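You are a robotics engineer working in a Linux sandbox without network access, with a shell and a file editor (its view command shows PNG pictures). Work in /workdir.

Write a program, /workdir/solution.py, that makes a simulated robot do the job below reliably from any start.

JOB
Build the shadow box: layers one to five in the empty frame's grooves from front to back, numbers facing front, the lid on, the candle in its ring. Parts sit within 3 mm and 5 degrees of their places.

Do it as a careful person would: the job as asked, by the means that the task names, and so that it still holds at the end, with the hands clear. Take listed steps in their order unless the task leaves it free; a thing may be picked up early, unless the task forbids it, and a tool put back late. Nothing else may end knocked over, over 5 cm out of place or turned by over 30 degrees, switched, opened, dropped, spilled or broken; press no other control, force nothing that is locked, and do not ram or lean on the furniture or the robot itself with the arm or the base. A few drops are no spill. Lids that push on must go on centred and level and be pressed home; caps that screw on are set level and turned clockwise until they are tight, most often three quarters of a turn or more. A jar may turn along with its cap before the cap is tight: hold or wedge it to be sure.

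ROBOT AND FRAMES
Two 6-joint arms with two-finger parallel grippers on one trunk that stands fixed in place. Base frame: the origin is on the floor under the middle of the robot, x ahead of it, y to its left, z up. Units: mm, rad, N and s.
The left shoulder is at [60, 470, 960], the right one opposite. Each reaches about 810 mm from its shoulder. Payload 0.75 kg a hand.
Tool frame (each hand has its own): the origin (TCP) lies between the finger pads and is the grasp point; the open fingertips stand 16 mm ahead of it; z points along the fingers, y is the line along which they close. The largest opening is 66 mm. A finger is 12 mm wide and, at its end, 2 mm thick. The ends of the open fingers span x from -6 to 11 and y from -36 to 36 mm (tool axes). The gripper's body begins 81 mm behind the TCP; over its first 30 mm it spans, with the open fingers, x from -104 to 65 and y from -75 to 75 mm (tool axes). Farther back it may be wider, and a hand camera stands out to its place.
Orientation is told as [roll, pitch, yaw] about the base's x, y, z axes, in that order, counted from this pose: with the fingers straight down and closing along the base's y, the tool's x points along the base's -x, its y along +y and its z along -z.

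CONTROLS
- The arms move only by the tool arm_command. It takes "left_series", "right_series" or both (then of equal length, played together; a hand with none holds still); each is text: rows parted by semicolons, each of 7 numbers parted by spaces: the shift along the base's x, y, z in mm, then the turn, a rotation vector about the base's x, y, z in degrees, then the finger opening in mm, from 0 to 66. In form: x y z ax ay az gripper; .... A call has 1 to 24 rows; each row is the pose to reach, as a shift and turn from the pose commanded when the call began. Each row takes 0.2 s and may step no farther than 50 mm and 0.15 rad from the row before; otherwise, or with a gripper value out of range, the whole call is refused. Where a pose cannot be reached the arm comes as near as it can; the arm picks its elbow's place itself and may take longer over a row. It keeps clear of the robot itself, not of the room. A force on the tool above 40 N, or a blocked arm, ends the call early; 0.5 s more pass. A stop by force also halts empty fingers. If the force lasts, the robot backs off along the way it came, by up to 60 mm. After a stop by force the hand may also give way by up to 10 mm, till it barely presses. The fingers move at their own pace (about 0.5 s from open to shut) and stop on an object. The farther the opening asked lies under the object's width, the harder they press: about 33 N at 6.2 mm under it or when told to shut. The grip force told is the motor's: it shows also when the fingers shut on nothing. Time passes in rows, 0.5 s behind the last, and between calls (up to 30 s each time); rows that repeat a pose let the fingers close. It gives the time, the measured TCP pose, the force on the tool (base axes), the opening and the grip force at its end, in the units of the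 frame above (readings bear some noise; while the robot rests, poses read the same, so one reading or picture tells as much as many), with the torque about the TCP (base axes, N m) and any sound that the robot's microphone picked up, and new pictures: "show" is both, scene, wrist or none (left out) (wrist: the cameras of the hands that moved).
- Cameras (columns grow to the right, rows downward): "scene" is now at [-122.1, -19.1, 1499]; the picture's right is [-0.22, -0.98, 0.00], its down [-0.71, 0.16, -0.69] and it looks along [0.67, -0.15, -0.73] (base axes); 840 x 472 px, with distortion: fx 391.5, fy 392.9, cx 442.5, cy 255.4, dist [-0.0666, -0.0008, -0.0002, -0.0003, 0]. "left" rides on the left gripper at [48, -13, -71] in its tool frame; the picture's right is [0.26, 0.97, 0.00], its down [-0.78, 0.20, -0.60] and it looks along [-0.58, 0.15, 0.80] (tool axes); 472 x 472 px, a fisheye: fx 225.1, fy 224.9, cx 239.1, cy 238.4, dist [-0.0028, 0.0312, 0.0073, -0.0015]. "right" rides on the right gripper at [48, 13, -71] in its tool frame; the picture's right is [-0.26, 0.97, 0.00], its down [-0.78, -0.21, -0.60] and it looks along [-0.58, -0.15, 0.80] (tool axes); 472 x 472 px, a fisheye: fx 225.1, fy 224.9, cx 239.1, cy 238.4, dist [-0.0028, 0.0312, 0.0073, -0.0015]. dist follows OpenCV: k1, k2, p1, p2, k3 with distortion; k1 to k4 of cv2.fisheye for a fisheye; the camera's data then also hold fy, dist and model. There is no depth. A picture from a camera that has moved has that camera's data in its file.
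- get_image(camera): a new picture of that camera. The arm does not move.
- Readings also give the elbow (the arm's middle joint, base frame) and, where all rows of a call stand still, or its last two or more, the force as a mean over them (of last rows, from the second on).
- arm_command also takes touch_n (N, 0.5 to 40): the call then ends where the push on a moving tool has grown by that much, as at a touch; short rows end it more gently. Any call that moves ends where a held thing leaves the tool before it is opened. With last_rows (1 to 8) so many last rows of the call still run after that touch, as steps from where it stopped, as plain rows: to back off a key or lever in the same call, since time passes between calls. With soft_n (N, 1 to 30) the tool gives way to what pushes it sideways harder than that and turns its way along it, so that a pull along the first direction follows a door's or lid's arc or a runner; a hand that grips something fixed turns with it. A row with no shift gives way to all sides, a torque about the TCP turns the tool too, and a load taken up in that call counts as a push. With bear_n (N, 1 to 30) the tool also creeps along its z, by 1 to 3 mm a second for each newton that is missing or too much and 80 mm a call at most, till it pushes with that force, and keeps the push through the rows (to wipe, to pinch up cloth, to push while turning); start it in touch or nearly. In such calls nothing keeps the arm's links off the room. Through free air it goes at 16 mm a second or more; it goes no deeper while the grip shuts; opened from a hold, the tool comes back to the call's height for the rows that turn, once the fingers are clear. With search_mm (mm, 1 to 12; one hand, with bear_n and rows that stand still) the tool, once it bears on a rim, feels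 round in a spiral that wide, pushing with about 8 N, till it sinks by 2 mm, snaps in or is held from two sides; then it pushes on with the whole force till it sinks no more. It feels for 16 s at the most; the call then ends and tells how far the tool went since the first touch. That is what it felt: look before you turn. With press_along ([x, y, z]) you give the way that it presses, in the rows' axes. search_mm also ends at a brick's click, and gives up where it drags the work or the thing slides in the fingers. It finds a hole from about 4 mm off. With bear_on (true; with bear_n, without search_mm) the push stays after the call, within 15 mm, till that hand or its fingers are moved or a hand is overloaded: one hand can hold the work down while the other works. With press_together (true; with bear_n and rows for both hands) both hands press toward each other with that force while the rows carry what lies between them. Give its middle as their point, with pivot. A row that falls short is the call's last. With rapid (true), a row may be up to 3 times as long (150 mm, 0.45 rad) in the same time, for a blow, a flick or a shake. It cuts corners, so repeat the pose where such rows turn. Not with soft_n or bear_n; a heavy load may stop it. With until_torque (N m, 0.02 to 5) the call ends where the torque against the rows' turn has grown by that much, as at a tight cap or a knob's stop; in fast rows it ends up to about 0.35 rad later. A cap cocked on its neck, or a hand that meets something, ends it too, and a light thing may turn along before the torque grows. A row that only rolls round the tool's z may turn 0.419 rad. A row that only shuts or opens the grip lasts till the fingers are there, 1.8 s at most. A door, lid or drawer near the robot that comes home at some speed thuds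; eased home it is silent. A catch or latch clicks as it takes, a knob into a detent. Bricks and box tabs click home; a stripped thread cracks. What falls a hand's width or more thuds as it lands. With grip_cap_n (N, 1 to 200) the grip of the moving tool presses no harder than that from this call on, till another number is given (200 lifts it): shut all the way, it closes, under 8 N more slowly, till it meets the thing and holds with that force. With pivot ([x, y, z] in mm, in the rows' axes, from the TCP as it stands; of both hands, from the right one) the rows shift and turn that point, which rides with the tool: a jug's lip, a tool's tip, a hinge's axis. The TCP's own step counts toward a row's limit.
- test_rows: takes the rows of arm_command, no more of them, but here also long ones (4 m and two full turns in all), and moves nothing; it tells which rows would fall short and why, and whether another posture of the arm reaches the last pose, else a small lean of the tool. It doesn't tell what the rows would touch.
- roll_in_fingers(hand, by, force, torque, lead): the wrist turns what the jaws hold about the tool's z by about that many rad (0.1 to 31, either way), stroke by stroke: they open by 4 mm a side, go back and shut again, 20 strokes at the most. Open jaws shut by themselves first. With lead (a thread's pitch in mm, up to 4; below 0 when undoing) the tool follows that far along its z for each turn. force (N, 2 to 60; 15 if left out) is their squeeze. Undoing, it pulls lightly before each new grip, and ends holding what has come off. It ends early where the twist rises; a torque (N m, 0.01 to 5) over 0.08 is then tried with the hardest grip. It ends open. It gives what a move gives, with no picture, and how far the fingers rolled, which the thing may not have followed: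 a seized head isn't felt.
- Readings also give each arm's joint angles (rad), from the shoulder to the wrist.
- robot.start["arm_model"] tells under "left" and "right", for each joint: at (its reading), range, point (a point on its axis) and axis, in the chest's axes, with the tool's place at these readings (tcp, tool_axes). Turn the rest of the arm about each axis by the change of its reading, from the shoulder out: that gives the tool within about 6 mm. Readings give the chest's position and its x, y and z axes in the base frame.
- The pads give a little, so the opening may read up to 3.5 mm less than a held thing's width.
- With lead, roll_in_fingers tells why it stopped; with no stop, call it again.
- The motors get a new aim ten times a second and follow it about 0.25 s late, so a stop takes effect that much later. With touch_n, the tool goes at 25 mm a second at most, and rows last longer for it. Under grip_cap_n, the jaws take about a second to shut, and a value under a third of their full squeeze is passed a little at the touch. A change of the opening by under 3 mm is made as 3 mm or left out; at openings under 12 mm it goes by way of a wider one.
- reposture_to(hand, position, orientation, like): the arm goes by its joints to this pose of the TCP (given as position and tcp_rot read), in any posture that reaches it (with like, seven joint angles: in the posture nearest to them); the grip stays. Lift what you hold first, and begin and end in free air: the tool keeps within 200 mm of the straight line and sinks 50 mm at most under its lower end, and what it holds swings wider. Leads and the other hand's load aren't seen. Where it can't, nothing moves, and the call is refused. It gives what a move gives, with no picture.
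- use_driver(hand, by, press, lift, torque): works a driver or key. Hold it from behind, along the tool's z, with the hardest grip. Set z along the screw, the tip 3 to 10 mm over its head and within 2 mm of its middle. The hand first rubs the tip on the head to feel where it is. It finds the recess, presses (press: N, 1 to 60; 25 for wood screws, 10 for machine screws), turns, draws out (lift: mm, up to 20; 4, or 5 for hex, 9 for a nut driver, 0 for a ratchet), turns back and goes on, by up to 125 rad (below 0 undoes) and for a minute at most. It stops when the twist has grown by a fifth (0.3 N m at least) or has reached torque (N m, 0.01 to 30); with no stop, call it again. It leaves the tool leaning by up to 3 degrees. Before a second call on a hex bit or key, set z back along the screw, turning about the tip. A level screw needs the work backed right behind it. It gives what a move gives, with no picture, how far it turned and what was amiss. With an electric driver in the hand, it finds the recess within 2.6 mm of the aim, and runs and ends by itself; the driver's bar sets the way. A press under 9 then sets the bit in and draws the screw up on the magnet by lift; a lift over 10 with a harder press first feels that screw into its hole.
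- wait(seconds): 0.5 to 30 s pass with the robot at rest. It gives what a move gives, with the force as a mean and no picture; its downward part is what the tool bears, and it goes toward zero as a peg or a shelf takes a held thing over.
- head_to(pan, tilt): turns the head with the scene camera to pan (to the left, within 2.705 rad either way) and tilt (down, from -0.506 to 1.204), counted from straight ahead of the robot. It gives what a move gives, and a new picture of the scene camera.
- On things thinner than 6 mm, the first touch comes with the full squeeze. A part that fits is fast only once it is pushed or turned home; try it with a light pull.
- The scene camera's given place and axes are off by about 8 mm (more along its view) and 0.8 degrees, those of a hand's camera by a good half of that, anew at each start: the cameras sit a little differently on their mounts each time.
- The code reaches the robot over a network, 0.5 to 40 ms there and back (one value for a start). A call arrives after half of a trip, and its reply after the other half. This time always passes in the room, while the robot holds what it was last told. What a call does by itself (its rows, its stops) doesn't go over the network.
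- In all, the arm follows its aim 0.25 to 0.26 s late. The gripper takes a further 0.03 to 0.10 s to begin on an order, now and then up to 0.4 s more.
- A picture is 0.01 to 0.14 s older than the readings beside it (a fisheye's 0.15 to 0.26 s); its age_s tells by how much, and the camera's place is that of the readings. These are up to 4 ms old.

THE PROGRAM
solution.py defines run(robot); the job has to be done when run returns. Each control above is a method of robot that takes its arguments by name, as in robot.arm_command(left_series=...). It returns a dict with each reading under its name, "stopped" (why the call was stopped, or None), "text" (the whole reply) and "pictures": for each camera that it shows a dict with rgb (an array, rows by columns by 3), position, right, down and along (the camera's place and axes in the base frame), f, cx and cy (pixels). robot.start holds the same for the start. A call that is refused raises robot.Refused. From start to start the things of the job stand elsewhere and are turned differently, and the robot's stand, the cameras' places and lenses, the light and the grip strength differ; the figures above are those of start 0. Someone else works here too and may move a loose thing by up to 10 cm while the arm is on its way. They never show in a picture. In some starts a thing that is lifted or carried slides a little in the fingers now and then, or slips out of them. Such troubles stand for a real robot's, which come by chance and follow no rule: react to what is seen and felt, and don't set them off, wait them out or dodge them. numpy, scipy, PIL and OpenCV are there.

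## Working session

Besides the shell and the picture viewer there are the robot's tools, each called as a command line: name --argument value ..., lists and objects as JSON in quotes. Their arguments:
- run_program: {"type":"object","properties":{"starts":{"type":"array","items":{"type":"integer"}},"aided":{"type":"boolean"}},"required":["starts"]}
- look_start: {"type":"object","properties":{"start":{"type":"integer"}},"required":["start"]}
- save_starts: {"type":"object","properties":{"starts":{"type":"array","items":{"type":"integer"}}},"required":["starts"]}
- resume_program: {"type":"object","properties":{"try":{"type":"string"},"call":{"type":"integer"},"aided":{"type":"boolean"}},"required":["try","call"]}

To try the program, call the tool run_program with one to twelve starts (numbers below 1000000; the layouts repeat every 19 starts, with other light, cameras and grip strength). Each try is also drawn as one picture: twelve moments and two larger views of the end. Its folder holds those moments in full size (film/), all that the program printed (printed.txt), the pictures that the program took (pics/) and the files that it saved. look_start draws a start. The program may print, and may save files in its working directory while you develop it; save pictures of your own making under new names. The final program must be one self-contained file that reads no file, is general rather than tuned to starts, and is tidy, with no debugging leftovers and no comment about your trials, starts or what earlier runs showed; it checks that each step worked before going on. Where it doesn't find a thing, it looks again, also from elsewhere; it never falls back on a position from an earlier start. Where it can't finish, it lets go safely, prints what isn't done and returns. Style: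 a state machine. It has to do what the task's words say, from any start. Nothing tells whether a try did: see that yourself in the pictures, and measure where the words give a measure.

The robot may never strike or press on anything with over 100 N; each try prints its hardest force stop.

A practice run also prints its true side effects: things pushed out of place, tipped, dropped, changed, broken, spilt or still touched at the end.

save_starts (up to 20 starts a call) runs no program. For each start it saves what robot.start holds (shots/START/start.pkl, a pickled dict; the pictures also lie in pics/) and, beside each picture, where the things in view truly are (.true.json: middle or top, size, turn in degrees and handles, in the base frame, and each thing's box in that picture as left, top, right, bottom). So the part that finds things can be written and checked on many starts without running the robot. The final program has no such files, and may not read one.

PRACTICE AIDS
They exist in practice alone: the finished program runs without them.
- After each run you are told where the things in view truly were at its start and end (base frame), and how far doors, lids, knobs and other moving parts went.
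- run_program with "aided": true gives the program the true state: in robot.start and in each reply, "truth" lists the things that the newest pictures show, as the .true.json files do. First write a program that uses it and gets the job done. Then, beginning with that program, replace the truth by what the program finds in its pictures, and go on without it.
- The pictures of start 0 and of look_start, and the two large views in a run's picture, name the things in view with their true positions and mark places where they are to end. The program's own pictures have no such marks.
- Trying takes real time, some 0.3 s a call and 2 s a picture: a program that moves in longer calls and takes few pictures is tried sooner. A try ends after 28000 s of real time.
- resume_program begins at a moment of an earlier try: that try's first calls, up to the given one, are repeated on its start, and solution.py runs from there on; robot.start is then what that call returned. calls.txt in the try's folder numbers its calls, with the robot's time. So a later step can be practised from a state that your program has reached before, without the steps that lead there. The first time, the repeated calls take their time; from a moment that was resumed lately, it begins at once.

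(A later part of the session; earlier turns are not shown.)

```bash
cd /workdir && cat src/40_arm.py src/50_bench.py
```

```text
# ---------------------------------------------------------------- the arms' build

UPPER_ARM, UPPER_BEND, FOREARM, WRIST_TO_TCP = 306.0, 0.197, 300.0, 199.7
JOINT_LOW = np.array([-3.05, -1.81, 0.04, -3.05, -1.83, -3.05])
JOINT_HIGH = np.array([3.05, 1.22, 3.10, 3.05, 2.19, 3.05])
WRIST_TO_TOOL = np.array([[0.0, 0, 1], [0, 1, 0], [-1, 0, 0]])
TOOL_DOWN = np.diag([-1.0, 1.0, -1.0])


def shoulder(hand):
    return np.array([60.0, 470.0 * SIDE[hand], 960.0])


def forearm_axes(joints):
    return Rotation.from_euler("ZY", np.stack([joints[..., 0], joints[..., 1] + joints[..., 2] - np.pi / 2], -1))


def elbow_of(hand, joints):
    swing, lift = joints[..., 0], joints[..., 1] + UPPER_BEND
    way = np.stack([np.sin(lift) * np.cos(swing), np.sin(lift) * np.sin(swing), np.cos(lift)], -1)
    return shoulder(hand) + UPPER_ARM * way


def tool_of(hand, joints):
    """The tool pose for six joint angles, all counted as on the right arm."""
    forearm = forearm_axes(joints)
    axes = (forearm * Rotation.from_euler("XYX", joints[3:])).as_matrix() @ WRIST_TO_TOOL
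    return pose(elbow_of(hand, joints) + forearm.apply([FOREARM, 0, 0]) + WRIST_TO_TCP * axes[:, 2], axes)


def joints_of(hand, tools):
    """Joint angles for tool poses, and how far each wrist centre then is from the shoulder."""
    reach = tools[..., :3, 3] - WRIST_TO_TCP * tools[..., :3, 2] - shoulder(hand)
    stretch = np.linalg.norm(reach, axis=-1)
    bend = np.arccos(np.clip((stretch ** 2 - UPPER_ARM ** 2 - FOREARM ** 2) / (2 * UPPER_ARM * FOREARM), -1, 1))
    lift = np.arccos(reach[..., 2] / stretch) - np.arctan2(FOREARM * np.sin(bend), UPPER_ARM + FOREARM * np.cos(bend))
    arm = np.stack([np.arctan2(reach[..., 1], reach[..., 0]), lift - UPPER_BEND, bend + UPPER_BEND], -1)
    wrist = forearm_axes(arm).inv() * Rotation.from_matrix(tools[..., :3, :3] @ WRIST_TO_TOOL.T)
    return np.concatenate([arm, wrist.as_euler("XYX")], -1), stretch


def limbs(hand, tool, width):
    """The bodies of an arm, from the fingers to the elbow."""
    joints = joints_of(hand, tool)[0]
    return gripper(tool, width) + [Body(FOREARM_SHAPE, pose(elbow_of(hand, joints), forearm_axes(joints).as_matrix()))]


class Trouble(Exception):
    """A step did not work out."""


class Arm:
    """One arm.  Its readings are put right by joint offsets that are learnt from pictures."""

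    # Each joint has to travel this far to get over its friction and play.
    RUN_UP = np.array([0.025, 0.05, 0.05, 0.04, 0.035, 0.035])

    def __init__(self, robot, hand):
        self.robot, self.hand = robot, hand
        self.offsets = np.zeros(9)
        self.doubt = np.diag([0.012] * 3 + [0.045] * 3 + [8.0] * 3) ** 2
        self.note(robot.start)
        self.aim, self.opening = self.reading, min(66.0, self.width)
        self.mount = inverse(self.reading) @ View(robot.start["pictures"][hand]).pose

    def note(self, reply):
        axes = Rotation.from_euler("xyz", reply[self.hand + "_tcp_rot"]).as_matrix() @ TOOL_DOWN
        self.reading = pose(reply[self.hand + "_position"], axes)
        self.width, self.push = reply[self.hand + "_grip_width"], reply[self.hand + "_contact_force"][2]

    def _tool(self, offsets):
        return pose(offsets[6:]) @ tool_of(self.hand, joints_of(self.hand, self.reading)[0] + offsets[:6])

    @property
    def tool(self):
        return self._tool(self.offsets)

    def bodies(self):
        return limbs(self.hand, self.tool, self.width)

    def strain(self, tools):
        """How near tool poses bring the arm to its limits: 0 at ease, 1 close to a limit, infinite beyond."""
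        joints, stretch = joints_of(self.hand, pose(-self.offsets[6:]) @ tools)
        room = np.minimum(joints - JOINT_LOW, JOINT_HIGH - joints).min(-1)
        nearness = np.max([(stretch - 520) / 65, (330 - stretch) / 90, (0.45 - room) / 0.33,
                           (0.55 - joints[..., 4]) / 0.33], axis=0)
        return np.where(nearness > 1.2, np.inf, np.maximum(nearness, 0) ** 2)

    def learn(self, tool):
        """One Kalman step on the offsets, from the tool pose that a picture showed."""
        def miss(offsets):
            guess = self._tool(offsets)
            return np.concatenate([tool[:3, 3] - guess[:3, 3], turn_of(tool @ inverse(guess))])

        self.doubt = self.doubt + np.diag([0.003] * 6 + [1.2] * 3) ** 2
        slope = np.array([miss(self.offsets) - miss(self.offsets + step) for step in np.eye(9) * 1e-4]).T * 1e4
        gain = self.doubt @ slope.T @ inverse(slope @ self.doubt @ slope.T + np.diag([0.1] * 3 + [0.0005] * 3) ** 2)
        for _ in range(2):
            self.offsets = self.offsets + gain @ miss(self.offsets)
        self.doubt = self.doubt - gain @ slope @ self.doubt

    def _send(self, rows, **options):
        text = ";".join(" ".join(f"{value:.3f}" for value in (*row, self.opening)) for row in rows)
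        reply = self.robot.arm_command(**{self.hand + "_series": text}, **options)
        self.note(reply)
        return reply["stopped"]

    def move(self, path, pace=25.0, gain=1.0):
        """Leads the tool through poses at up to pace mm a row (one figure, or one for each leg).

        gain is the share that is made good of how far the last move fell short.
        """
        joints = joints_of(self.hand, pose(-self.offsets[6:]) @ np.array(path))[0] - self.offsets[:6]
        corners = [blend(self.aim, self.reading, gain)] + [tool_of(self.hand, angles) for angles in joints]
        aims = []
        for start, end, step in zip(corners, corners[1:], np.broadcast_to(pace, len(joints))):
            way = max(np.linalg.norm(end[:3, 3] - start[:3, 3]), 300 * np.linalg.norm(turn_of(end @ inverse(start))))
            aims += [blend(start, end, share) for share in np.linspace(0, 1, 2 + int(way / step))[1:]]
        aims.append(aims[-1])
        self.aim = corners[0]
        for first in range(0, len(aims), 24):
            batch = aims[first:first + 24]
            stopped = self._send([(*(aim[:3, 3] - self.aim[:3, 3]), *turn_of(aim @ inverse(self.aim)) / DEG)
                                  for aim in batch])
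            self.aim = batch[-1]
            if stopped or np.linalg.norm(self.reading[:3, 3] - self.aim[:3, 3]) > 45:
                self.aim = self.reading
                raise Trouble(f"the {self.hand} arm stopped: {stopped or 'it fell short'}")

    def _swing(self, tool, run_up, room):
        """The poses that lead to the top of a descent so that every joint has had its run-up, as far as there is room."""
        above = lifted(tool, run_up)
        there, here, beyond = joints_of(self.hand, np.array([above, tool, lifted(tool, -30)]))[0]
        extra, needed = np.zeros(6), min(8.0, room(above) - 1)

        def swung(angles):
            one = tool_of(self.hand, there + angles)
            return lifted(one, max(0.0, above[2, 3] - one[2, 3]))

        for joint, wanted in enumerate(self.RUN_UP):
            likely = -1 if there[joint] - beyond[joint] < -0.006 else 1
            for side in (likely, -likely):
                trial = extra.copy()
                trial[joint] = side * np.clip(wanted - side * (there[joint] - here[joint]), 0, wanted)
                if room(swung(trial)) >= needed:
                    extra = trial
                    break
        rise = lifted(self.tool, max(0.0, above[2, 3] - self.tool[2, 3]))
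        return [rise] + [swung(share * extra) for share in (1, 1, 0.7, 0.45, 0.28, 0.15, 0.05)]

    def home_in(self, tool, run_up, room, is_there):
        """Comes straight down to a pose again and again, each time the same way so that friction repeats.

        It ends when is_there accepts the tool's pose; room tells how far a tool pose is from all obstacles.
        """
        descent = [lifted(tool, height) for height in (run_up, 8, 4, 2, 0, 0)]
        for attempt in range(12):
            swing = self._swing(tool, run_up, room)
            self.move(swing + descent, [14] * len(swing) + [7] * len(descent), 1.0 if attempt < 2 else 0.5)
            if self.push > 8:
                raise Trouble(f"the {self.hand} hand has met something")
            if is_there(self.tool):
                return

    def ease(self):
        """Takes back most of a downward push."""
        if self.push > 5:
            self.move([lifted(self.tool, 1.5 * (self.push - 4))], 7)

    def grip(self, opening):
        self.opening = opening
        self._send([np.zeros(6)] * 2)

    def look(self):
        view = View(self.robot.get_image(camera=self.hand)["pictures"][self.hand])
        view.pose = self.tool @ self.mount
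        return view

    def calibrate(self):
        """Finds from the fingertips in the picture how the camera sits on the hand."""
        view, tool = self.look(), self.tool
        tips = [Body(FINGER_TIPS[side], tool @ pose([0, side * self.width / 2, 0])) for side in (1, -1)]
        fit = Fit(tips, [(view, tips)], [Freedom([view], view.pose, (0.006, 0.006, 0.006, 3, 3, 6))])
        if fit.search().refine().quality > 0.6:
            self.mount = inverse(tool) @ view.pose
        return fit.quality > 0.6


# ---------------------------------------------------------------- what is where

SHAPES = {"mat": MAT, "sample": SAMPLE, "frame": FRAME, "lid": LID, "candle": CANDLE, "holder": HOLDER, **LAYERS}
STANDING = ("mat", "sample", "frame", "lid", "candle", "holder")
WHOLE_BENCH = ((400, 0), (260, 680))
ON_THE_MAT = (0.0002, 0.0002, 0.01, 2.5, 2.5, 0.05)
NUDGED = (0.0002, 0.0002, 0.06, 8.0, 8.0, 0.05)
OVERVIEW = (0.012, 0.012, 0.012, 6.0, 6.0, 6.0)
IN_A_SLOT = (0.04, 0.001, 0.004, 0.8, 0.4, 0.1)


def title(name):
    return f"layer {name}" if name in LAYERS else f"the {name}"


def in_slot(holder, y, reversed_, lean=0.0):
    return holder @ pose([0, y, SLOT_FLOOR], [lean, 0, 0]) @ pose(turn=np.pi * reversed_ * UP)


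class Bench:
    """The things as last seen, and which of them stand in the holder or on the frame."""

    def __init__(self):
        self.things, self.support = {}, {}

    def group(self, name):
        return [self.things[member] for member in self.members(name)]

    def bodies(self, but=()):
        return [body for body in self.things.values() if body not in but] + [Body(PLATFORM, pose())]

    def standing(self):
        """The names of the things that stand on the mat by themselves, and of the mat."""
        return [name for name in self.things if name not in self.support]

    def members(self, name):
        """The name of the thing that carries this one, followed by those of all that it carries."""
        root = self.support.get(name, name)
        return [root] + [part for part, under in self.support.items() if under == root]

    def register(self, view, riders, hiding, spread, roots):
        """Puts a camera and some things right by each other, and tells how well each of them fits the picture.

        riders are bodies that move with the camera; hiding are others that may be in the way.
        """
        freedoms, names = [Freedom([view] + riders, view.pose, spread)], []
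        for root in roots:
            group = self.group(root)
            freedoms.append(Freedom(group, pose(group[0].middle), ON_THE_MAT))
            freedoms += [Freedom([layer], layer.pose, IN_A_SLOT) for layer in group[1:] if root == "holder"]
            names += self.members(root)
        fit = Fit(self.bodies() + riders + hiding, [(view, [self.things[name]]) for name in names], freedoms)
        fit.search().refine((4, 3))
        for root in roots:
            if root != "mat":
                self._follow(view, root, fit.scene)
        fit.refine((2, 1.5))
        qualities = {}
        for name in names:
            some = np.isin(np.arange(len(names)), [names.index(one) for one in (self.members(name) if name in roots else [name])])
            if fit.counts[some].sum() >= 25:
                qualities[name] = np.average(fit.qualities[some], weights=fit.counts[some])
        return fit, qualities

    def _follow(self, view, name, scene):
        """Moves a thing that fits a picture poorly to a place near by, if it fits better there."""
        group = self.group(name)
        before = Fit(scene, [(view, group)], [Freedom(group, pose(group[0].middle), ON_THE_MAT)])
        if before.refine((2,)).quality < 0.8:
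            fit = Fit(scene, [(view, group)], [Freedom(group, pose(group[0].middle), NUDGED)])
            if fit.search(300).refine((3, 2)).quality < before.quality + 0.05:
                fit.undo()

    def update(self, view, hiding, wanted):
        """Checks in an overview that things stand where they did, looks for those that don't, and lists the missing."""
        qualities = self.register(view, [], hiding, OVERVIEW, self.standing())[1] if self.things else {}
        return [name for name in wanted if qualities.get(name, 0) < 0.5 and not self.find(view, name, hiding)]

    def face_layers(self, view, hiding):
        """Finds for each layer in the holder which way it faces and leans, by its outline and its white label."""
        for number in self.members("holder")[1:]:
            layer, start, guesses = self.things[number], self.things[number].pose, []
            label = [(tab_place(number) + x, 0, z) for x in (-6.5, 6.5) for z in range(94, 110, 2)]
            for turn in (0, np.pi):
                layer.pose = start @ pose(turn=turn * UP)
                fit = Fit(self.bodies() + hiding, [(view, [layer])], [Freedom([layer], layer.pose, IN_A_SLOT)])
                quality = fit.search(100).refine().quality
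                colour = WHITE if apply(inverse(layer.pose), view.pose[:3, 3])[1] < 0 else LAYER_COLOURS[number]
                guesses.append((quality + view.colour_share(colour, apply(layer.pose, label)), layer.pose))
            layer.pose = max(guesses, key=lambda guess: guess[0])[1]

    def find(self, view, name, hiding):
        """Looks for a thing, with all that it carries, anywhere at first and later near where it was."""
        known = name in self.things
        group = self.group(name) if known else [Body(SHAPES[name], pose())]
        others = self.bodies(but=group) + hiding
        if known:
            shape = merged(group)
            places = likely_places(view, shape, (group[0].pose[:2, 3], (170, 170)))
            guesses = [(score, Body(shape, place)) for score, place in places[:5]]
        elif name == "holder":
            guesses = [self._filled_holder(view, place) for _, place in likely_places(view, FULL_HOLDER, WHOLE_BENCH)[:12]]
            guesses = sorted(guesses, key=lambda guess: -guess[0])[:4]
        else:
            guesses = [(score, Body(SHAPES[name], place))
                       for score, place in likely_places(view, SHAPES[name], WHOLE_BENCH)[:5]]
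        best, best_merit = None, 0.0
        for score, body in guesses:
            freedom = Freedom([body], pose(body.middle), (0.004, 0.004, 0.05, 4, 4, 4))
            fit = Fit(others + [body], [(view, [body])], [freedom])
            quality = fit.search(300).refine().quality
            if quality > 0.45 and score > 0.25 and quality + score > best_merit:
                best, best_merit = body, quality + score
        if best is None:
            return False
        motion = self._levelled(view, best) @ inverse(group[0].pose)
        for body in group:
            body.pose = motion @ body.pose
        self.things[name] = group[0]
        if not known and name == "holder":
            for number, y in self._slots(view, best.pose)[1].items():
                self.things[number] = Body(LAYERS[number], self._facing(view, group[0].pose, y))
                self.support[number] = "holder"
        return True

    @staticmethod
    def _levelled(view, body):
        """The pose on the mat that looks most like the body's pose from this camera."""
        sight = body.middle - view.pose[:3, 3]
        place = body.pose[:3, 3] + sight * (MAT_TOP - body.pose[2, 3]) / sight[2]
        return pose(place, yaw_of(body.pose) * UP)

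    @staticmethod
    def _facing(view, holder, y):
        return in_slot(holder, y, apply(inverse(holder), view.pose[:3, 3])[1] > 0)

    @staticmethod
    def _slots(view, holder):
        """Tells by the colours of their top bars which layer stands in which slot, and how well that fits."""
        bar = [(x, 0, z) for x in range(-50, 51, 5) for z in (82, 86)]
        bars = np.array([[apply(in_slot(holder, y, False, lean * DEG), bar) for lean in range(-6, 7, 2)]
                         for y in SLOT_PLACES])
        shares = np.array([view.colour_share(colour, bars).max(1) for colour in LAYER_COLOURS.values()])
        rows, slots = linear_sum_assignment(-shares)
        return shares[rows, slots].mean(), {number: SLOT_PLACES[slot] for number, slot in zip(LAYER_COLOURS, slots)}

    def _filled_holder(self, view, place):
        score, slots = self._slots(view, place)
        layers = [Body(LAYERS[number], self._facing(view, place, y)) for number, y in slots.items()]
        return score, Body(merged([Body(HOLDER, place)] + layers), place)
```

```bash
cd /workdir && cat src/60_plan.py
```

```text
# ---------------------------------------------------------------- planning

PARKED = {hand: pose([270, 500 * SIDE[hand], 1040], TOOL_DOWN) for hand in HANDS}
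OFF_LIMITS = [Body(Shape([box((180, 900), (-900, 900), (700, 775), GREY, False)]), pose()),
              Body(Shape([box((-300, -150), (-90, 90), (830, 1600), GREY, False)]), pose())]


def pinch(yaw, tilt, pad=(2.9, 0, 8)):
    """The tool pose that has a point between its pads at the origin; tilt leans it to the camera's side (degrees)."""
    return pose(turn=yaw * DEG * UP) @ pose(turn=[0, -tilt * DEG, 0]) @ pose(turn=TOOL_DOWN) @ inverse(pose(pad))


@dataclass(eq=False)
class Part:
    """How a part may be held and how it goes home.  Heights count from where it rests."""

    name: object
    seat: np.ndarray  # its place, in the frame's axes
    spot: tuple  # where it is gripped
    pinches: list  # the tool poses that may grip it, counted from the spot
    symmetry: int  # how many turns about its upright look alike
    thickness: float  # at the spot
    opening: float  # of the fingers that reach for it
    over: float  # the height where the fingertips are just above it
    lift: float  # the height that frees it from where it stands
    mouth: float  # the height where it meets the frame
    clear: float  # the height where it may swing over the frame
    drop: int  # how far it may slide home by itself
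    firmness: float  # how much harder it is pressed at each new try, N
    feet: list  # the points on it that have to be aimed
    play: tuple  # how well, along the frame's x and y
    marks: list  # the points on the frame that have to be seen meanwhile
    dislike: object  # a cost for each direction to watch from, in the frame's axes

    @property
    def flat(self):
        return self.name in LAYERS

    @property
    def turns(self):
        return [pose(turn=2 * np.pi * step / self.symmetry * UP) for step in range(self.symmetry)]

    def between_pads(self, hold):
        """The spot where it is held, with z up the part and y along the jaws, in the tool's axes."""
        up = unit(hold[:3, 2] * [1, 0, 1])
        return pose(apply(hold, self.spot) * [1, 0, 1], np.stack([np.cross([0, 1, 0], up), [0, 1, 0], up], 1))

    def snug(self, hold):
        """A pose in the tool's axes, set true between the pads as the jaws do it."""
        pads = self.between_pads(hold)
        spin = yaw_of(inverse(pads) @ hold)
        return pads @ pose(turn=(np.pi * round(spin / np.pi) if self.flat else spin) * UP) @ inverse(pose(self.spot))


RIM_CORNERS = [(x, y, RIM) for x in (-70, 70) for y in (0, 66)]
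PARTS = [
    Part(number, groove(number), spot=(tab_place(number), 0, 103),
         pinches=[pinch(yaw, tilt) for yaw in (0, 180) for tilt in range(-45, 61, 5)],
         symmetry=1, thickness=2, opening=15, over=28, lift=125, mouth=RIM - FLOOR, clear=120, drop=26, firmness=0,
         feet=[(-59, 0, 0), (59, 0, 0)], play=(0.4, 1.2), marks=RIM_CORNERS,
         dislike=lambda away: 4 * away[:, 0] ** 2 + 1.5 * away[:, 2] ** 2)
    for number in LAYERS
] + [
    Part("lid", LID_SEAT, spot=(0, 0, 45),
         pinches=[pinch(yaw, tilt) for yaw in range(0, 180, 15) for tilt in range(-30, 41, 10)],
         symmetry=2, thickness=19, opening=44, over=26, lift=60, mouth=7, clear=36, drop=0, firmness=4,
         feet=[(x, y, 0) for x in (-74, 74) for y in (-37, 37)], play=(0.7, 0.7), marks=RIM_CORNERS,
         dislike=lambda away: 3 * (np.abs(away[:, 0]) - np.abs(away[:, 1])) ** 2 + 8 * (away[:, 2] - 0.53) ** 2),
    Part("candle", CANDLE_SEAT, spot=(0, 0, 58),
         pinches=[pinch(0, tilt, (x, 0, 3)) for tilt in range(-65, 66, 5) for x in (-1, 3)],
         symmetry=24, thickness=30, opening=56, over=30, lift=100, mouth=11, clear=35, drop=4, firmness=2,
         feet=[(0, 0, 0)], play=(0.7, 0.7), marks=[(x, 92 + y, 21) for x in (-16, 16) for y in (-16, 16)],
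         dislike=lambda away: 3 * np.minimum(away[:, 1], 0) ** 2 + 1.5 * away[:, 2] ** 2),
]


@dataclass(eq=False)
class Plan:
    """Which hand takes a part, how, and where it sets it down."""

    hand: str
    grip: np.ndarray  # the tool's pose in the part's axes
    turn: np.ndarray  # the like-looking turn of the part that the grip counts from
    base: str  # the thing on which the part is set down
    seat: np.ndarray  # the place, in that thing's axes
    release: float  # the height over it at which the fingers open


def crowding(gap):
    return np.inf if gap < 1.5 else (max(0.0, 9 - gap) / 7.5) ** 2


def plan_for(part, place, base, seat, bench, arms):
    """The plan from a place to a seat that strains an arm least and keeps the hand farthest from all else, or None."""
    body, goal, turns = Body(SHAPES[part.name], place), bench.things[base].pose @ seat, part.turns
    others = bench.bodies(but=[bench.things[part.name]])

    def effort(hand, tool, heights):
        return arms[hand].strain(np.array([lifted(tool, height) for height in heights])).max()

    def room(hand, tool, opening):
        gap = clearance(limbs(hand, tool, opening), others, 9)
        return gap if gap < 1.5 else clearance(limbs(hand, lifted(tool, 25), opening), others, gap)

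    def taking(hand, grip, turn):
        tool = place @ turn @ grip
        cost = effort(hand, tool, (0, part.lift))
        if cost < np.inf:
            cost += crowding(min(room(hand, tool, part.opening), clearance([Body(HAND, tool)], [body], 9)))
        return cost

    def setting(hand, grip, turn, release):
        tool = lifted(goal @ turn @ grip, release)
        cost = effort(hand, tool, (0, part.clear + 20 - release)) + (release / 20) ** 2
        if cost < np.inf:
            cost += crowding(room(hand, tool, part.thickness + 10))
        return cost

    best, best_cost = None, np.inf
    releases = range(0, part.drop + 1, 4) if base == "frame" else [0]
    for grip in sorted((pose(part.spot) @ one for one in part.pinches), key=lambda grip: grip[2, 2]):
        for hand in HANDS:
            cost = 1.5 * (1 + grip[2, 2]) / (1 - np.cos(45 * DEG))
            if cost >= best_cost:
                continue
            taken, first = min((taking(hand, grip, turn), index) for index, turn in enumerate(turns))
            if cost + taken >= best_cost:
                continue
            placed, last, release = min((setting(hand, grip, turn, release), index, release)
                                        for index, turn in enumerate(turns) for release in releases)
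            if cost + taken + placed < best_cost:
                best, best_cost = Plan(hand, grip, turns[first], base, seat @ turns[last], release), cost + taken + placed
    return best


def relay_for(part, bench, arms):
    """A plan that sets a part on a free spot of the mat from where it can be brought home, or None."""
    body, mat = bench.things[part.name], bench.things["mat"]
    halfway = (body.middle + apply(bench.things["frame"].pose, part.seat[:3, 3])) / 2
    spots = [pose([x, y, 0]) for x in range(-320, 321, 40) for y in range(-80, 81, 40)]
    spots = [spot for spot in sorted(spots, key=lambda spot: np.linalg.norm((mat.pose @ spot)[:3, 3] - halfway))
             if clearance([Body(body.shape, mat.pose @ spot)], bench.bodies(but=[body, mat]), 35) >= 35]
    for spot in spots[:12]:
        if plan_for(part, mat.pose @ spot, "frame", part.seat, bench, arms):
            plan = plan_for(part, body.pose, "mat", spot, bench, arms)
            if plan:
                return plan
    return None


class Maze:
    """Finds for an arm a way between two tool poses; room tells how far a tool pose is from all obstacles."""

    SWEEP = np.array([2, 2, 1.5, 1, 1, 1])  # about how far each joint swings the hand

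    def __init__(self, hand, start, goal, room):
        self.hand, self.room = hand, room
        self.first, self.last = joints_of(hand, np.array([start, goal]))[0]
        self.ends = [(tool[:3, 3], room(tool)) for tool in (start, goal)]
        self.low = np.min([JOINT_LOW * [1, 1, 1, 1, 0, 1] + 0.1, self.first, self.last], axis=0)
        self.high = np.max([JOINT_HIGH - 0.1, self.first, self.last], axis=0)
        self.random = np.random.default_rng(0)

    def _length(self, start, end):
        return np.abs((end - start) * self.SWEEP).max()

    def _steps(self, corners):
        return np.vstack([np.linspace(start, end, 2 + int(self._length(start, end) / 0.12))[1:]
                          for start, end in zip(corners, corners[1:])])

    def _free(self, corners, margin):
        for joints in self.random.permutation(self._steps(corners)):
            tool = tool_of(self.hand, joints)
            needed = min(margin, *(gap - 3 + 0.1 * np.linalg.norm(tool[:3, 3] - place) for place, gap in self.ends))
            if self.room(tool) < needed:
                return False
        return True

    def _arched(self):
        for rise in np.arange(6)[:, None] * [0, -0.08, 0, 0, 0.08, 0]:
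            inner = [self.first + share * (self.last - self.first) + rise for share in (0.04, 0.96)]
            corners = [self.first, *np.clip(inner, self.low, self.high), self.last]
            if self._free(corners, 25):
                return corners
        return None

    def _grown(self):
        """Grows a tree of free moves from each end till the two meet, then cuts the corners."""
        trees = [[self.first]], [[self.last]]
        for attempt in range(500):
            own, other = trees[attempt % 2], trees[1 - attempt % 2]
            aim = self.first + self.random.uniform(0, 1, 6) * (self.last - self.first) + self.random.normal(0, 0.4, 6)
            branch = min(own, key=lambda chain: self._length(chain[-1], aim))
            step = (aim - branch[-1]) * self.random.uniform(0.2, 0.9) / self._length(branch[-1], aim)
            node = np.clip(branch[-1] + step, self.low, self.high)
            if not self._free([branch[-1], node], 20):
                continue
            own.append(branch + [node])
            meeting = min(other, key=lambda chain: self._length(chain[-1], node))
            if self._free([node, meeting[-1]], 20):
                corners = (own[-1] + meeting[::-1])[::1 - 2 * (attempt % 2)]
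                for index in range(len(corners) - 2, 0, -1):
                    if self._free([corners[index - 1], corners[index + 1]], 20):
                        del corners[index]
                return corners
        return None

    def way(self):
        corners = self._arched() or self._grown()
        return corners and [tool_of(self.hand, joints) for joints in self._steps(corners)]


def lookouts(arm, sample, points, dislike, scene, obstacles):
    """Tool poses from which an arm's camera sees some points well, the best first.

    sample is a picture of that camera; dislike gives a cost for each direction to look from.
    """
    azimuth, elevation, distance, roll = np.array(np.meshgrid(
        np.arange(0, 360, 10) * DEG, np.array([22, 32, 42, 55]) * DEG, (200, 240, 290), np.arange(-90, 91, 30) * DEG)
    ).reshape(4, -1)
    away = np.stack([np.cos(azimuth) * np.cos(elevation), np.sin(azimuth) * np.cos(elevation), np.sin(elevation)], 1)
    right = unit(np.cross(UP, away))
    cameras = np.tile(np.eye(4), (len(away), 1, 1))
    cameras[:, :3, :3] = (np.stack([right, np.cross(right, away), -away], 2)
                          @ Rotation.from_euler("ZX", np.stack([roll, np.full_like(roll, -22 * DEG)], 1)).as_matrix())
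    cameras[:, :3, 3] = points.mean(0) + distance[:, None] * away
    tools = cameras @ inverse(arm.mount)
    cost = arm.strain(tools) + dislike(away) + (distance - 200) / 80 + 0.1 * roll ** 2
    found = []
    for index in np.argsort(cost)[:min(1500, np.isfinite(cost).sum())]:
        if len(found) >= 3 and cost[index] > sorted(entry[0] for entry in found)[2]:
            break
        bodies, eye = limbs(arm.hand, tools[index], 66), cameras[index, :3, 3]
        if clearance(bodies, obstacles, 25) < 25:
            continue
        sample.pose = cameras[index]
        seen = cast(scene + bodies, eye, unit(points - eye))[0] > np.linalg.norm(points - eye, axis=1) - 10
        seen &= sample.inside(sample.project(points), 15)
        found.append((cost[index] + 6 * (1 - seen.mean()), tools[index]))
    return [tool for _, tool in sorted(found, key=lambda entry: entry[0])]
```

```bash
cd /workdir && cat src/70_job.py dev/hooks.py dev/rec.py
```

```text
# ---------------------------------------------------------------- the job

FIRST_LOOK, LATER_LOOK = np.array([0.035] * 3 + [11.0] * 3), np.array([0.014] * 3 + [4.0] * 3)
HEAD_POSES = ((0.0, 0.95), (0.35, 1.05), (-0.35, 0.85))
TROUBLES_PER_PART = 8
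# Where a part may wait for its turn, counted from just over its seat, in the frame's axes.
STAGING = ((0, 0, 0), (0, 25, 0), (0, 0, 90))
# Where a part is aimed at each try, along the frame's x and y, counted in its play.
DITHER = ((0, 0), (0, 0), (1.5, 1), (-1.5, -1), (1.5, -1), (-1.5, 1))


class Job:
    """The state machine.  Each state is a method that returns the next one."""

    def __init__(self, robot):
        self.robot, self.bench = robot, Bench()
        self.arms = {hand: Arm(robot, hand) for hand in HANDS}
        self.calibrated, self.looked, self.numbers_read = set(), set(), False
        self.todo, self.troubles, self.tries = list(PARTS), 0, 0
        self.plan = self.hold = self.taken_from = None

    def run(self):
        state = self.begin
        while state:
            try:
                state = state()
            except (Trouble, self.robot.Refused) as trouble:
                print(f"Trouble with {title(self.part.name)}: {trouble}")
                self.troubles += 1
                state = self.back_off if self.troubles <= TROUBLES_PER_PART else self.give_up

    # ---- shorthands

    @property
    def part(self):
        return self.todo[0]

    @property
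    def body(self):
        return self.bench.things[self.part.name]

    @property
    def worker(self):
        return self.arms[self.plan.hand]

    @property
    def watcher(self):
        return self.other(self.worker)

    def other(self, arm):
        return next(one for one in self.arms.values() if one is not arm)

    def seat(self, height=0.0):
        """Where the part is aimed, at a height over its place."""
        dither = pose([*np.multiply(DITHER[self.tries], self.part.play), height])
        return self.bench.things[self.plan.base].pose @ dither @ self.plan.seat

    def miss(self, height):
        """How far the held part's feet are from where they are aimed at a height, in the axes of its base."""
        offsets = apply(self.worker.tool @ self.hold, self.part.feet) - apply(self.seat(height), self.part.feet)
        return offsets @ self.bench.things[self.plan.base].pose[:3, :3]

    def height(self):
        return self.miss(0)[:, 2].mean()

    def lined_up(self, height, play):
        return np.all(np.abs(self.miss(height)) < (*play, 4.0))

    # ---- moving

    def load_of(self, arm):
        """The body that an arm holds, if any, at its present place."""
        if self.hold is None or arm is not self.worker:
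            return []
        self.body.pose = arm.tool @ self.hold
        return [self.body]

    def room_for(self, arm):
        """A function that tells how far an arm and its load are from all else at a tool pose, up to 25 mm."""
        load = self.load_of(arm)
        obstacles = self.bench.bodies(but=load) + OFF_LIMITS + self.other(arm).bodies()
        return lambda tool: clearance(limbs(arm.hand, tool, max(arm.width, arm.opening))
                                      + [Body(one.shape, tool @ self.hold) for one in load], obstacles, 25)

    def travel(self, arm, *goals):
        """Takes an arm to the first of the goals that it has a free way to."""
        for goal in goals:
            path = Maze(arm.hand, arm.tool, goal, self.room_for(arm)).way()
            if path:
                arm.move(path, 20 if self.load_of(arm) else 30)
                self.load_of(arm)
                return
        raise Trouble(f"the {arm.hand} arm has no free way")

    def aim(self, height, run_up, play):
        """Brings the held part to a height over its seat."""
        self.worker.home_in(self.seat(height) @ inverse(self.hold), run_up, self.room_for(self.worker),
                            lambda _: self.lined_up(height, play))

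    def park(self, arm):
        if np.linalg.norm(arm.tool[:3, 3] - PARKED[arm.hand][:3, 3]) > 60:
            self.travel(arm, PARKED[arm.hand])
        if not self.load_of(arm) and arm.opening < 66:
            arm.grip(66.0)

    def go_and_look(self, arm, points, dislike, hiding, busy=()):
        obstacles = self.bench.bodies() + OFF_LIMITS + self.other(arm).bodies() + list(busy)
        sample = View(self.robot.start["pictures"][arm.hand])
        self.travel(arm, *lookouts(arm, sample, points, dislike, hiding, obstacles)[:4])

    def lower(self, force):
        """Lowers the held part in short steps till it is deep enough to be let go, or is held up."""
        arm, heights = self.worker, [self.height()]
        arm.move([lifted(arm.tool, -9)], 4)
        while True:
            heights.append(self.height())
            stalled = len(heights) > 4 and heights[-5] - heights[-1] < 3.5
            if heights[-1] < self.plan.release + 1.5 or arm.push > force or stalled:
                return
            arm.move([self.seat(max(heights[-1] - 9, self.plan.release - 3)) @ inverse(self.hold)], 5, 0.8)

    # ---- seeing

    def locate(self, arm, name):
        """Finds from a hand's camera where that hand truly is, and where a thing and its neighbours stand."""
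        bench, view = self.bench, arm.look()
        root = bench.members(name)[0]
        near = [one for one in bench.standing()
                if one == "mat" or np.linalg.norm(bench.things[one].middle - bench.things[root].middle) < 260]
        for spread in (LATER_LOOK, FIRST_LOOK, 1.6 * FIRST_LOOK)[arm.hand not in self.looked:]:
            fit, qualities = bench.register(view, arm.bodies(), self.other(arm).bodies(), spread, near)
            if qualities.get(root, 0) > 0.5:
                arm.learn(view.pose @ inverse(arm.mount))
                self.looked.add(arm.hand)
                return view
            fit.undo()
        raise Trouble(f"{title(root)} is not where it was")

    def watch(self):
        """Finds from both hand cameras where the frame is, the held part over it, and the part in the fingers."""
        worker, watcher, part, body = self.worker, self.watcher, self.part, self.body
        body.pose = worker.tool @ part.snug(self.hold)
        own, side, group = worker.look(), watcher.look(), self.bench.group("frame")
        holding, looking, frame = worker.bodies(), watcher.bodies(), group[:1]
        scene = self.bench.bodies() + holding + looking
        sights = [(side, frame), (own, frame), (side, [body])] + [(own, [body])] * (not part.flat)

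        def attempt(widely):
            pushing = Freedom(group, pose(frame[0].middle), (0.0002, 0.0002, 0.02, 3.0, 3.0, 0.05))
            watching = Freedom([side] + looking, side.pose, LATER_LOOK / 4)
            carrying = Freedom([own, body] + holding, own.pose, LATER_LOOK)
            sliding = Freedom([body], worker.tool @ part.between_pads(self.hold),
                              (0.004, 0.05, 0.004 if part.flat else 0.03, 2.0, 0.3, 2.0))
            fit = Fit(scene, sights, [pushing, watching, sliding, carrying])
            if widely:
                Fit(scene, sights[:1], [pushing, watching]).search(200).refine((3,))
                Fit(scene, sights[3:] or sights[2:], [sliding]).search(200)
                Fit(scene, sights[1:3], [carrying]).search()
                Fit(scene, sights[2:], [sliding]).search(200)
            return fit.refine((3, 2, 1.5, 1.5))

        fit = best_of(attempt, (False, True))
        if min(fit.quality_of([0, 1]), fit.quality_of(range(2, len(sights)))) < 0.45:
            raise Trouble("it or the frame is not where it should be")
        worker.learn(own.pose @ inverse(worker.mount))
        self.hold = inverse(worker.tool) @ body.pose

    # ---- states

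    def begin(self):
        for arm in self.arms.values():
            self.park(arm)
            if arm.hand not in self.calibrated and arm.calibrate():
                self.calibrated.add(arm.hand)
        return self.survey

    def survey(self):
        missing = [name for name in STANDING if name not in self.bench.support]
        hiding = [body for arm in self.arms.values() for body in arm.bodies()]
        for pan, tilt in HEAD_POSES:
            missing = self.bench.update(View(self.robot.head_to(pan=pan, tilt=tilt)["pictures"]["scene"]), hiding, missing)
            if not missing:
                return self.carry if self.hold is not None else self.choose if self.numbers_read else self.read_numbers
        raise Trouble(f"{title(missing[0])} is not to be seen")

    def read_numbers(self):
        holder = self.bench.things["holder"].pose
        arm = self.arms["left" if holder[1, 3] > 0 else "right"]
        points = np.array([apply(self.bench.things[number].pose, [tab_place(number), 0, 101]) for number in LAYERS])
        self.go_and_look(arm, points, lambda away: 4 * (away @ holder[:3, 0]) ** 2 + (away[:, 0] > 0), [])
        self.bench.face_layers(self.locate(arm, "holder"), arm.bodies())
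        self.numbers_read = True
        return self.choose

    def choose(self):
        part = self.part
        self.plan = plan_for(part, self.body.pose, "frame", part.seat, self.bench, self.arms)
        if self.plan is None and not part.flat:
            self.plan = relay_for(part, self.bench, self.arms)
        if self.plan is None:
            raise Trouble("no grip reaches both places")
        self.body.pose = self.body.pose @ self.plan.turn
        self.park(self.watcher)
        return self.reach

    def reach(self):
        arm = self.worker
        self.travel(arm, lifted(self.body.pose @ self.plan.grip, 75))
        self.locate(arm, self.part.name)
        arm.opening = self.part.opening
        return self.grasp

    def grasp(self):
        arm, part = self.worker, self.part
        for height, play in ((part.over, (2.5, 2.5, 5.0)), (0, (1.5, 1.5, 2.0))):
            def is_there(tool, slack=1.0):
                offset = tool - lifted(self.body.pose @ self.plan.grip, height)
                return np.all(np.abs(offset[:3, 3]) < slack * np.array(play))

            for _ in range(4):
                arm.home_in(lifted(self.body.pose @ self.plan.grip, height), part.over + 22 - height, self.room_for(arm), is_there)
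                self.locate(arm, part.name)
                if is_there(arm.tool, 1.4):
                    break
            else:
                raise Trouble("the hand does not get to it")
        arm.grip(0.0)
        self.hold, self.taken_from = part.snug(inverse(arm.tool) @ self.body.pose), arm.tool
        self.bench.support[part.name] = "hand"
        return self.lift

    def lift(self):
        arm = self.worker
        arm.move([lifted(arm.tool, 20), lifted(arm.tool, self.part.lift)], [7, 15])
        return self.carry

    def carry(self):
        arm, axes, self.tries = self.worker, self.bench.things["frame"].pose[:3, :3], 0
        goals = [pose(axes @ shift) @ self.seat(self.part.clear + 20) @ inverse(self.hold) for shift in STAGING]
        room = self.room_for(arm)
        costs = [rank + arm.strain(goal) - min(room(goal), 20) / 3 for rank, goal in enumerate(goals)]
        self.travel(arm, *(goals[rank] for rank in np.argsort(costs) if costs[rank] < np.inf or rank == 0))
        return self.post_watcher if self.plan.base == "frame" else self.set_aside

    def set_aside(self):
        self.aim(15, self.part.clear, (3, 3))
        self.lower(5)
        return self.release

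    def post_watcher(self):
        part, frame, low = self.part, self.bench.things["frame"].pose, self.seat(self.part.mouth + 5)
        points = np.vstack([apply(low, part.feet), apply(low, (self.body.shape.low + self.body.shape.high) / 2),
                            apply(frame, part.marks)])
        hiding = limbs(self.plan.hand, low @ inverse(self.hold), part.thickness) + self.bench.bodies(but=[self.body])
        busy = [body for height in (self.plan.release, part.mouth, part.clear)
                for body in limbs(self.plan.hand, self.seat(height) @ inverse(self.hold), part.opening)]
        self.go_and_look(self.watcher, points, lambda away: part.dislike(away @ frame[:3, :3]), hiding, busy)
        self.locate(self.watcher, "frame")
        self.watch()
        return self.align

    def align(self):
        part, hover = self.part, self.part.mouth + 5
        self.aim(part.clear, 20, (2.5, 2.5))
        for _ in range(6):
            self.watch()
            if self.lined_up(hover, np.multiply(part.play, 1.4)):
                return self.insert
            self.aim(hover, part.clear + 15 - hover, part.play)
        raise Trouble("it cannot be lined up")

    def insert(self):
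        part, arm = self.part, self.worker
        self.lower(7 + part.firmness * self.tries)
        if not part.flat:
            self.watch()
        if self.miss(0)[:, 2].max() < part.drop + 3.5:
            return self.release
        if self.tries + 1 == len(DITHER):
            raise Trouble("it does not go in")
        self.tries += 1
        arm.ease()
        arm.move([lifted(arm.tool, part.clear + 10 - self.height())], 10)
        return self.align

    def release(self):
        arm, self.tries = self.worker, 0
        arm.ease()
        arm.grip(self.part.thickness + 10.0)
        self.hold, self.body.pose = None, self.seat()
        self.bench.support[self.part.name] = self.plan.base
        arm.move([lifted(arm.tool, 70)], 10)
        return self.check

    def check(self):
        if self.plan.base == "frame":
            self.locate(self.watcher, "frame")
            self.locate(self.worker, "frame")
        self.park(self.watcher)
        self.park(self.worker)
        if self.plan.base == "frame":
            self.todo.pop(0)
            self.troubles = 0
        else:
            del self.bench.support[self.part.name]
        return self.survey if self.todo else None

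    def back_off(self):
        """Draws the hands straight up out of the work and parks them, to look at the bench anew."""
        for arm in self.arms.values():
            for _ in range(8):
                load = self.load_of(arm)
                if clearance(gripper(arm.tool, arm.width) + load, self.bench.bodies(but=load), 25) < 25:
                    arm.move([lifted(arm.tool, 25)], 10)
        for arm in sorted(self.arms.values(), key=lambda one: self.plan is not None and one is self.worker):
            self.park(arm)
        return self.begin

    def give_up(self):
        print("Not done:", ", ".join(title(part.name) for part in self.todo))


def run(robot):
    Job(robot).run()


# ---- dev only: prints
import time as _tm
np.set_printoptions(suppress=True, precision=1, linewidth=200)
_T0 = _tm.process_time()
def _hook(cls, name, after=None, before=None):
    f = getattr(cls, name)
    def g(s, *a, **k):
        if before: before(s, *a, **k)
        r = f(s, *a, **k)
        if after: after(s, r, *a, **k)
        return r
    g.__name__ = name
    setattr(cls, name, g)
def _n(j): return len(getattr(j.robot, '_log', ())) - 1
_last = {}
_hook(Fit, 'refine', lambda s, r, *a: _last.update(fit=s))
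_hook(Fit, 'redo', lambda s, r, *a: _last.update(fit=s))
_snaps = []
def _snap(j, state):
    import copy
    plain = lambda o, skip: {k: copy.deepcopy(v) for k, v in vars(o).items() if k not in skip}
    _snaps.append(dict(call=_n(j), state=state, things={k: b.pose.copy() for k, b in j.bench.things.items()}, bench=plain(j.bench, ('things',)),
                       arms={h: plain(a, ('robot',)) for h, a in j.arms.items()}, todo=[p.name for p in j.todo], plan=j.plan and plain(j.plan, ()),
                       job=plain(j, ('robot', 'bench', 'arms', 'todo', 'plan', 'begin'))))
def _restore(j, s):
    j.bench.things = {k: Body(SHAPES[k], p) for k, p in s['things'].items()}; vars(j.bench).update(s['bench']); vars(j).update(s['job'])
    for h, a in j.arms.items(): vars(a).update(s['arms'][h])
    j.todo = [p for p in PARTS if p.name in s['todo']]
    if s['plan']: j.plan = Plan.__new__(Plan); vars(j.plan).update(s['plan'])
    return getattr(j, s['state'])
for _s in [n for n in list(vars(Job))[list(vars(Job)).index('begin'):] if callable(vars(Job)[n])]:
    _hook(Job, _s, before=lambda j, _s=_s: _snap(j, _s) or print('[%d %.0fs] %s %s' % (_n(j), _tm.process_time() - _T0, _s, j.todo[0].name if j.todo else ''), flush=True))
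_hook(Job, 'choose', lambda j, r: j.todo and j.plan and print('   plan', j.plan.hand, 'tilt %.0f' % (np.arcsin(-j.plan.grip[2, 0]) / DEG), 'release', j.plan.release))
_hook(Arm, 'calibrate', lambda a, r: print('   mount', a.hand, a.mount[:3, 3], '%.2f' % _last['fit'].quality))
_hook(Bench, 'register', lambda b, r, *a: print('   reg', ' '.join('%s %.2f' % x for x in r[1].items()), 'cam', r[0].freedoms[0].taken * r[0].freedoms[0].spread / [DEG, DEG, DEG, 1, 1, 1]))
_hook(Bench, 'face_layers', lambda b, r, *a: print('   faces', [(k, round(yaw_of(b.things[k].pose) / DEG), round(b.things[k].pose[0, 2] / DEG)) for k in LAYERS]))
_cnt = [0]
_hook(Arm, '_swing', lambda a, r, *x: _cnt.__setitem__(0, _cnt[0] + 1))
_hook(Arm, 'home_in', lambda a, r, tool, *x: print('      settle x%d' % _cnt[0], a.hand, (a.tool - tool)[:3, 3], 'Fz', a.push), lambda *a: _cnt.__setitem__(0, 0))
def _ins(j, r):
    print('   inserted to', round(j.height(), 1), j.miss(0).mean(0), 'Fz', j.worker.push, r.__name__)
_hook(Job, 'insert', _ins)
def _loc(j, r, arm, name):
    if j.plan and j.hold is None and arm is j.worker and name == j.part.name:
        print('   [%d] tool-grip' % _n(j), arm.tool[:3, 3] - (j.body.pose @ j.plan.grip)[:3, 3], turn_of(inverse(j.body.pose @ j.plan.grip) @ arm.tool) / DEG)
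_hook(Job, 'locate', _loc)
def _watch(j, r, *a, **k):
    f = _last['fit']; m = j.miss(0); h = j.hold @ j.plan.grip; rel = inverse(j.seat()) @ j.body.pose
    print('   [%d] watch q' % _n(j), (f.qualities * 100).round().astype(int), 'n', f.counts.round().astype(int), 'feet', m.mean(0).round(2), 'rot', turn_of(rel) / DEG, 'hold', h[:3, 3], turn_of(h) / DEG, flush=True)
_hook(Job, 'watch', _watch)
_TN = {1: 'green scene layer', 2: 'red scene layer', 3: 'teal scene layer', 4: 'purple scene layer', 5: 'blue scene layer', 'lid': 'shadow frame lid', 'candle': 'battery candle', 'frame': 'empty shadow frame', 'holder': 'slotted layer holder'}
def _true(j, name):
    r = j.robot._log[-1][2]
    t = {x['name']: x for x in (r.get('truth') or [])} if not isinstance(r, str) else {}
    if _TN[name] not in t or _TN['frame'] not in t: return ''
    f, b = t[_TN['frame']], t[_TN[name]]; F = pose([*f['centre'][:2], 749], [0, 0, f['yaw'] * DEG]) @ pose([0, -57.5, 0])
    c = apply(inverse(F), b['centre']); mine = apply(inverse(j.bench.things['frame'].pose), j.bench.things[name].middle)
    return 'TRUE-mine %s yaw %d tilt %d' % ((c - mine).round(1), wrap((b['yaw'] - f['yaw']) * DEG) / DEG, b['tilt'])
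_hook(Job, 'watch', lambda j, r, *a, **k: (lambda s: s and print('       ', s))(_true(j, j.part.name)))

def _once(j, state):
    def first():
        del j.begin
        return state
    j.begin = first
_hook(Bench, 'find', lambda b, r, v, name, h: print('   find', name, r, r and b.things[name].middle, r and round(yaw_of(b.things[name].pose) / DEG)))
_hook(Arm, 'grip', lambda a, r, o: print('   grip', a.hand, o, '->', a.width))


# ---- dev only: records all calls
import pickle as _pk, time as _time, traceback as _tb
class _Rec:
    def __init__(s, robot):
        s._r = robot; s.start = robot.start; s.Refused = robot.Refused; s._log = [('start', {}, robot.start)]
    def __getattr__(s, name):
        f = getattr(s._r, name)
        def call(**kw):
            try: r = f(**kw)
            except s.Refused as e:
                s._log.append((name, kw, str(e))); print('REFUSED', name, e); raise
            s._log.append((name, kw, r)); return r
        return call
_run = run
def run(robot):
    r = _Rec(robot)
    try:
        if 'RESUME' in globals():
            d = '/workdir/runs/' + RESUME[0]; r._log = _pk.load(open(d + '/rec.pkl', 'rb'))[:RESUME[1] + 1]; r.start = r._log[0][2]
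            old = _pk.load(open(d + '/snaps.pkl', 'rb')); _snaps.extend(s for s in old if s['call'] < RESUME[1])
            j = Job(r); state = _restore(j, [s for s in old if s['call'] == RESUME[1]][0])
            if 'experiment' in globals(): experiment(j)
            else: _once(j, state); j.run()
        else: _run(r)
    except Exception: print(''.join(_tb.format_exc().splitlines(True)[-7:]))
    finally: _pk.dump(r._log, open('rec.pkl', 'wb')); _pk.dump(_snaps, open('snaps.pkl', 'wb'))
```

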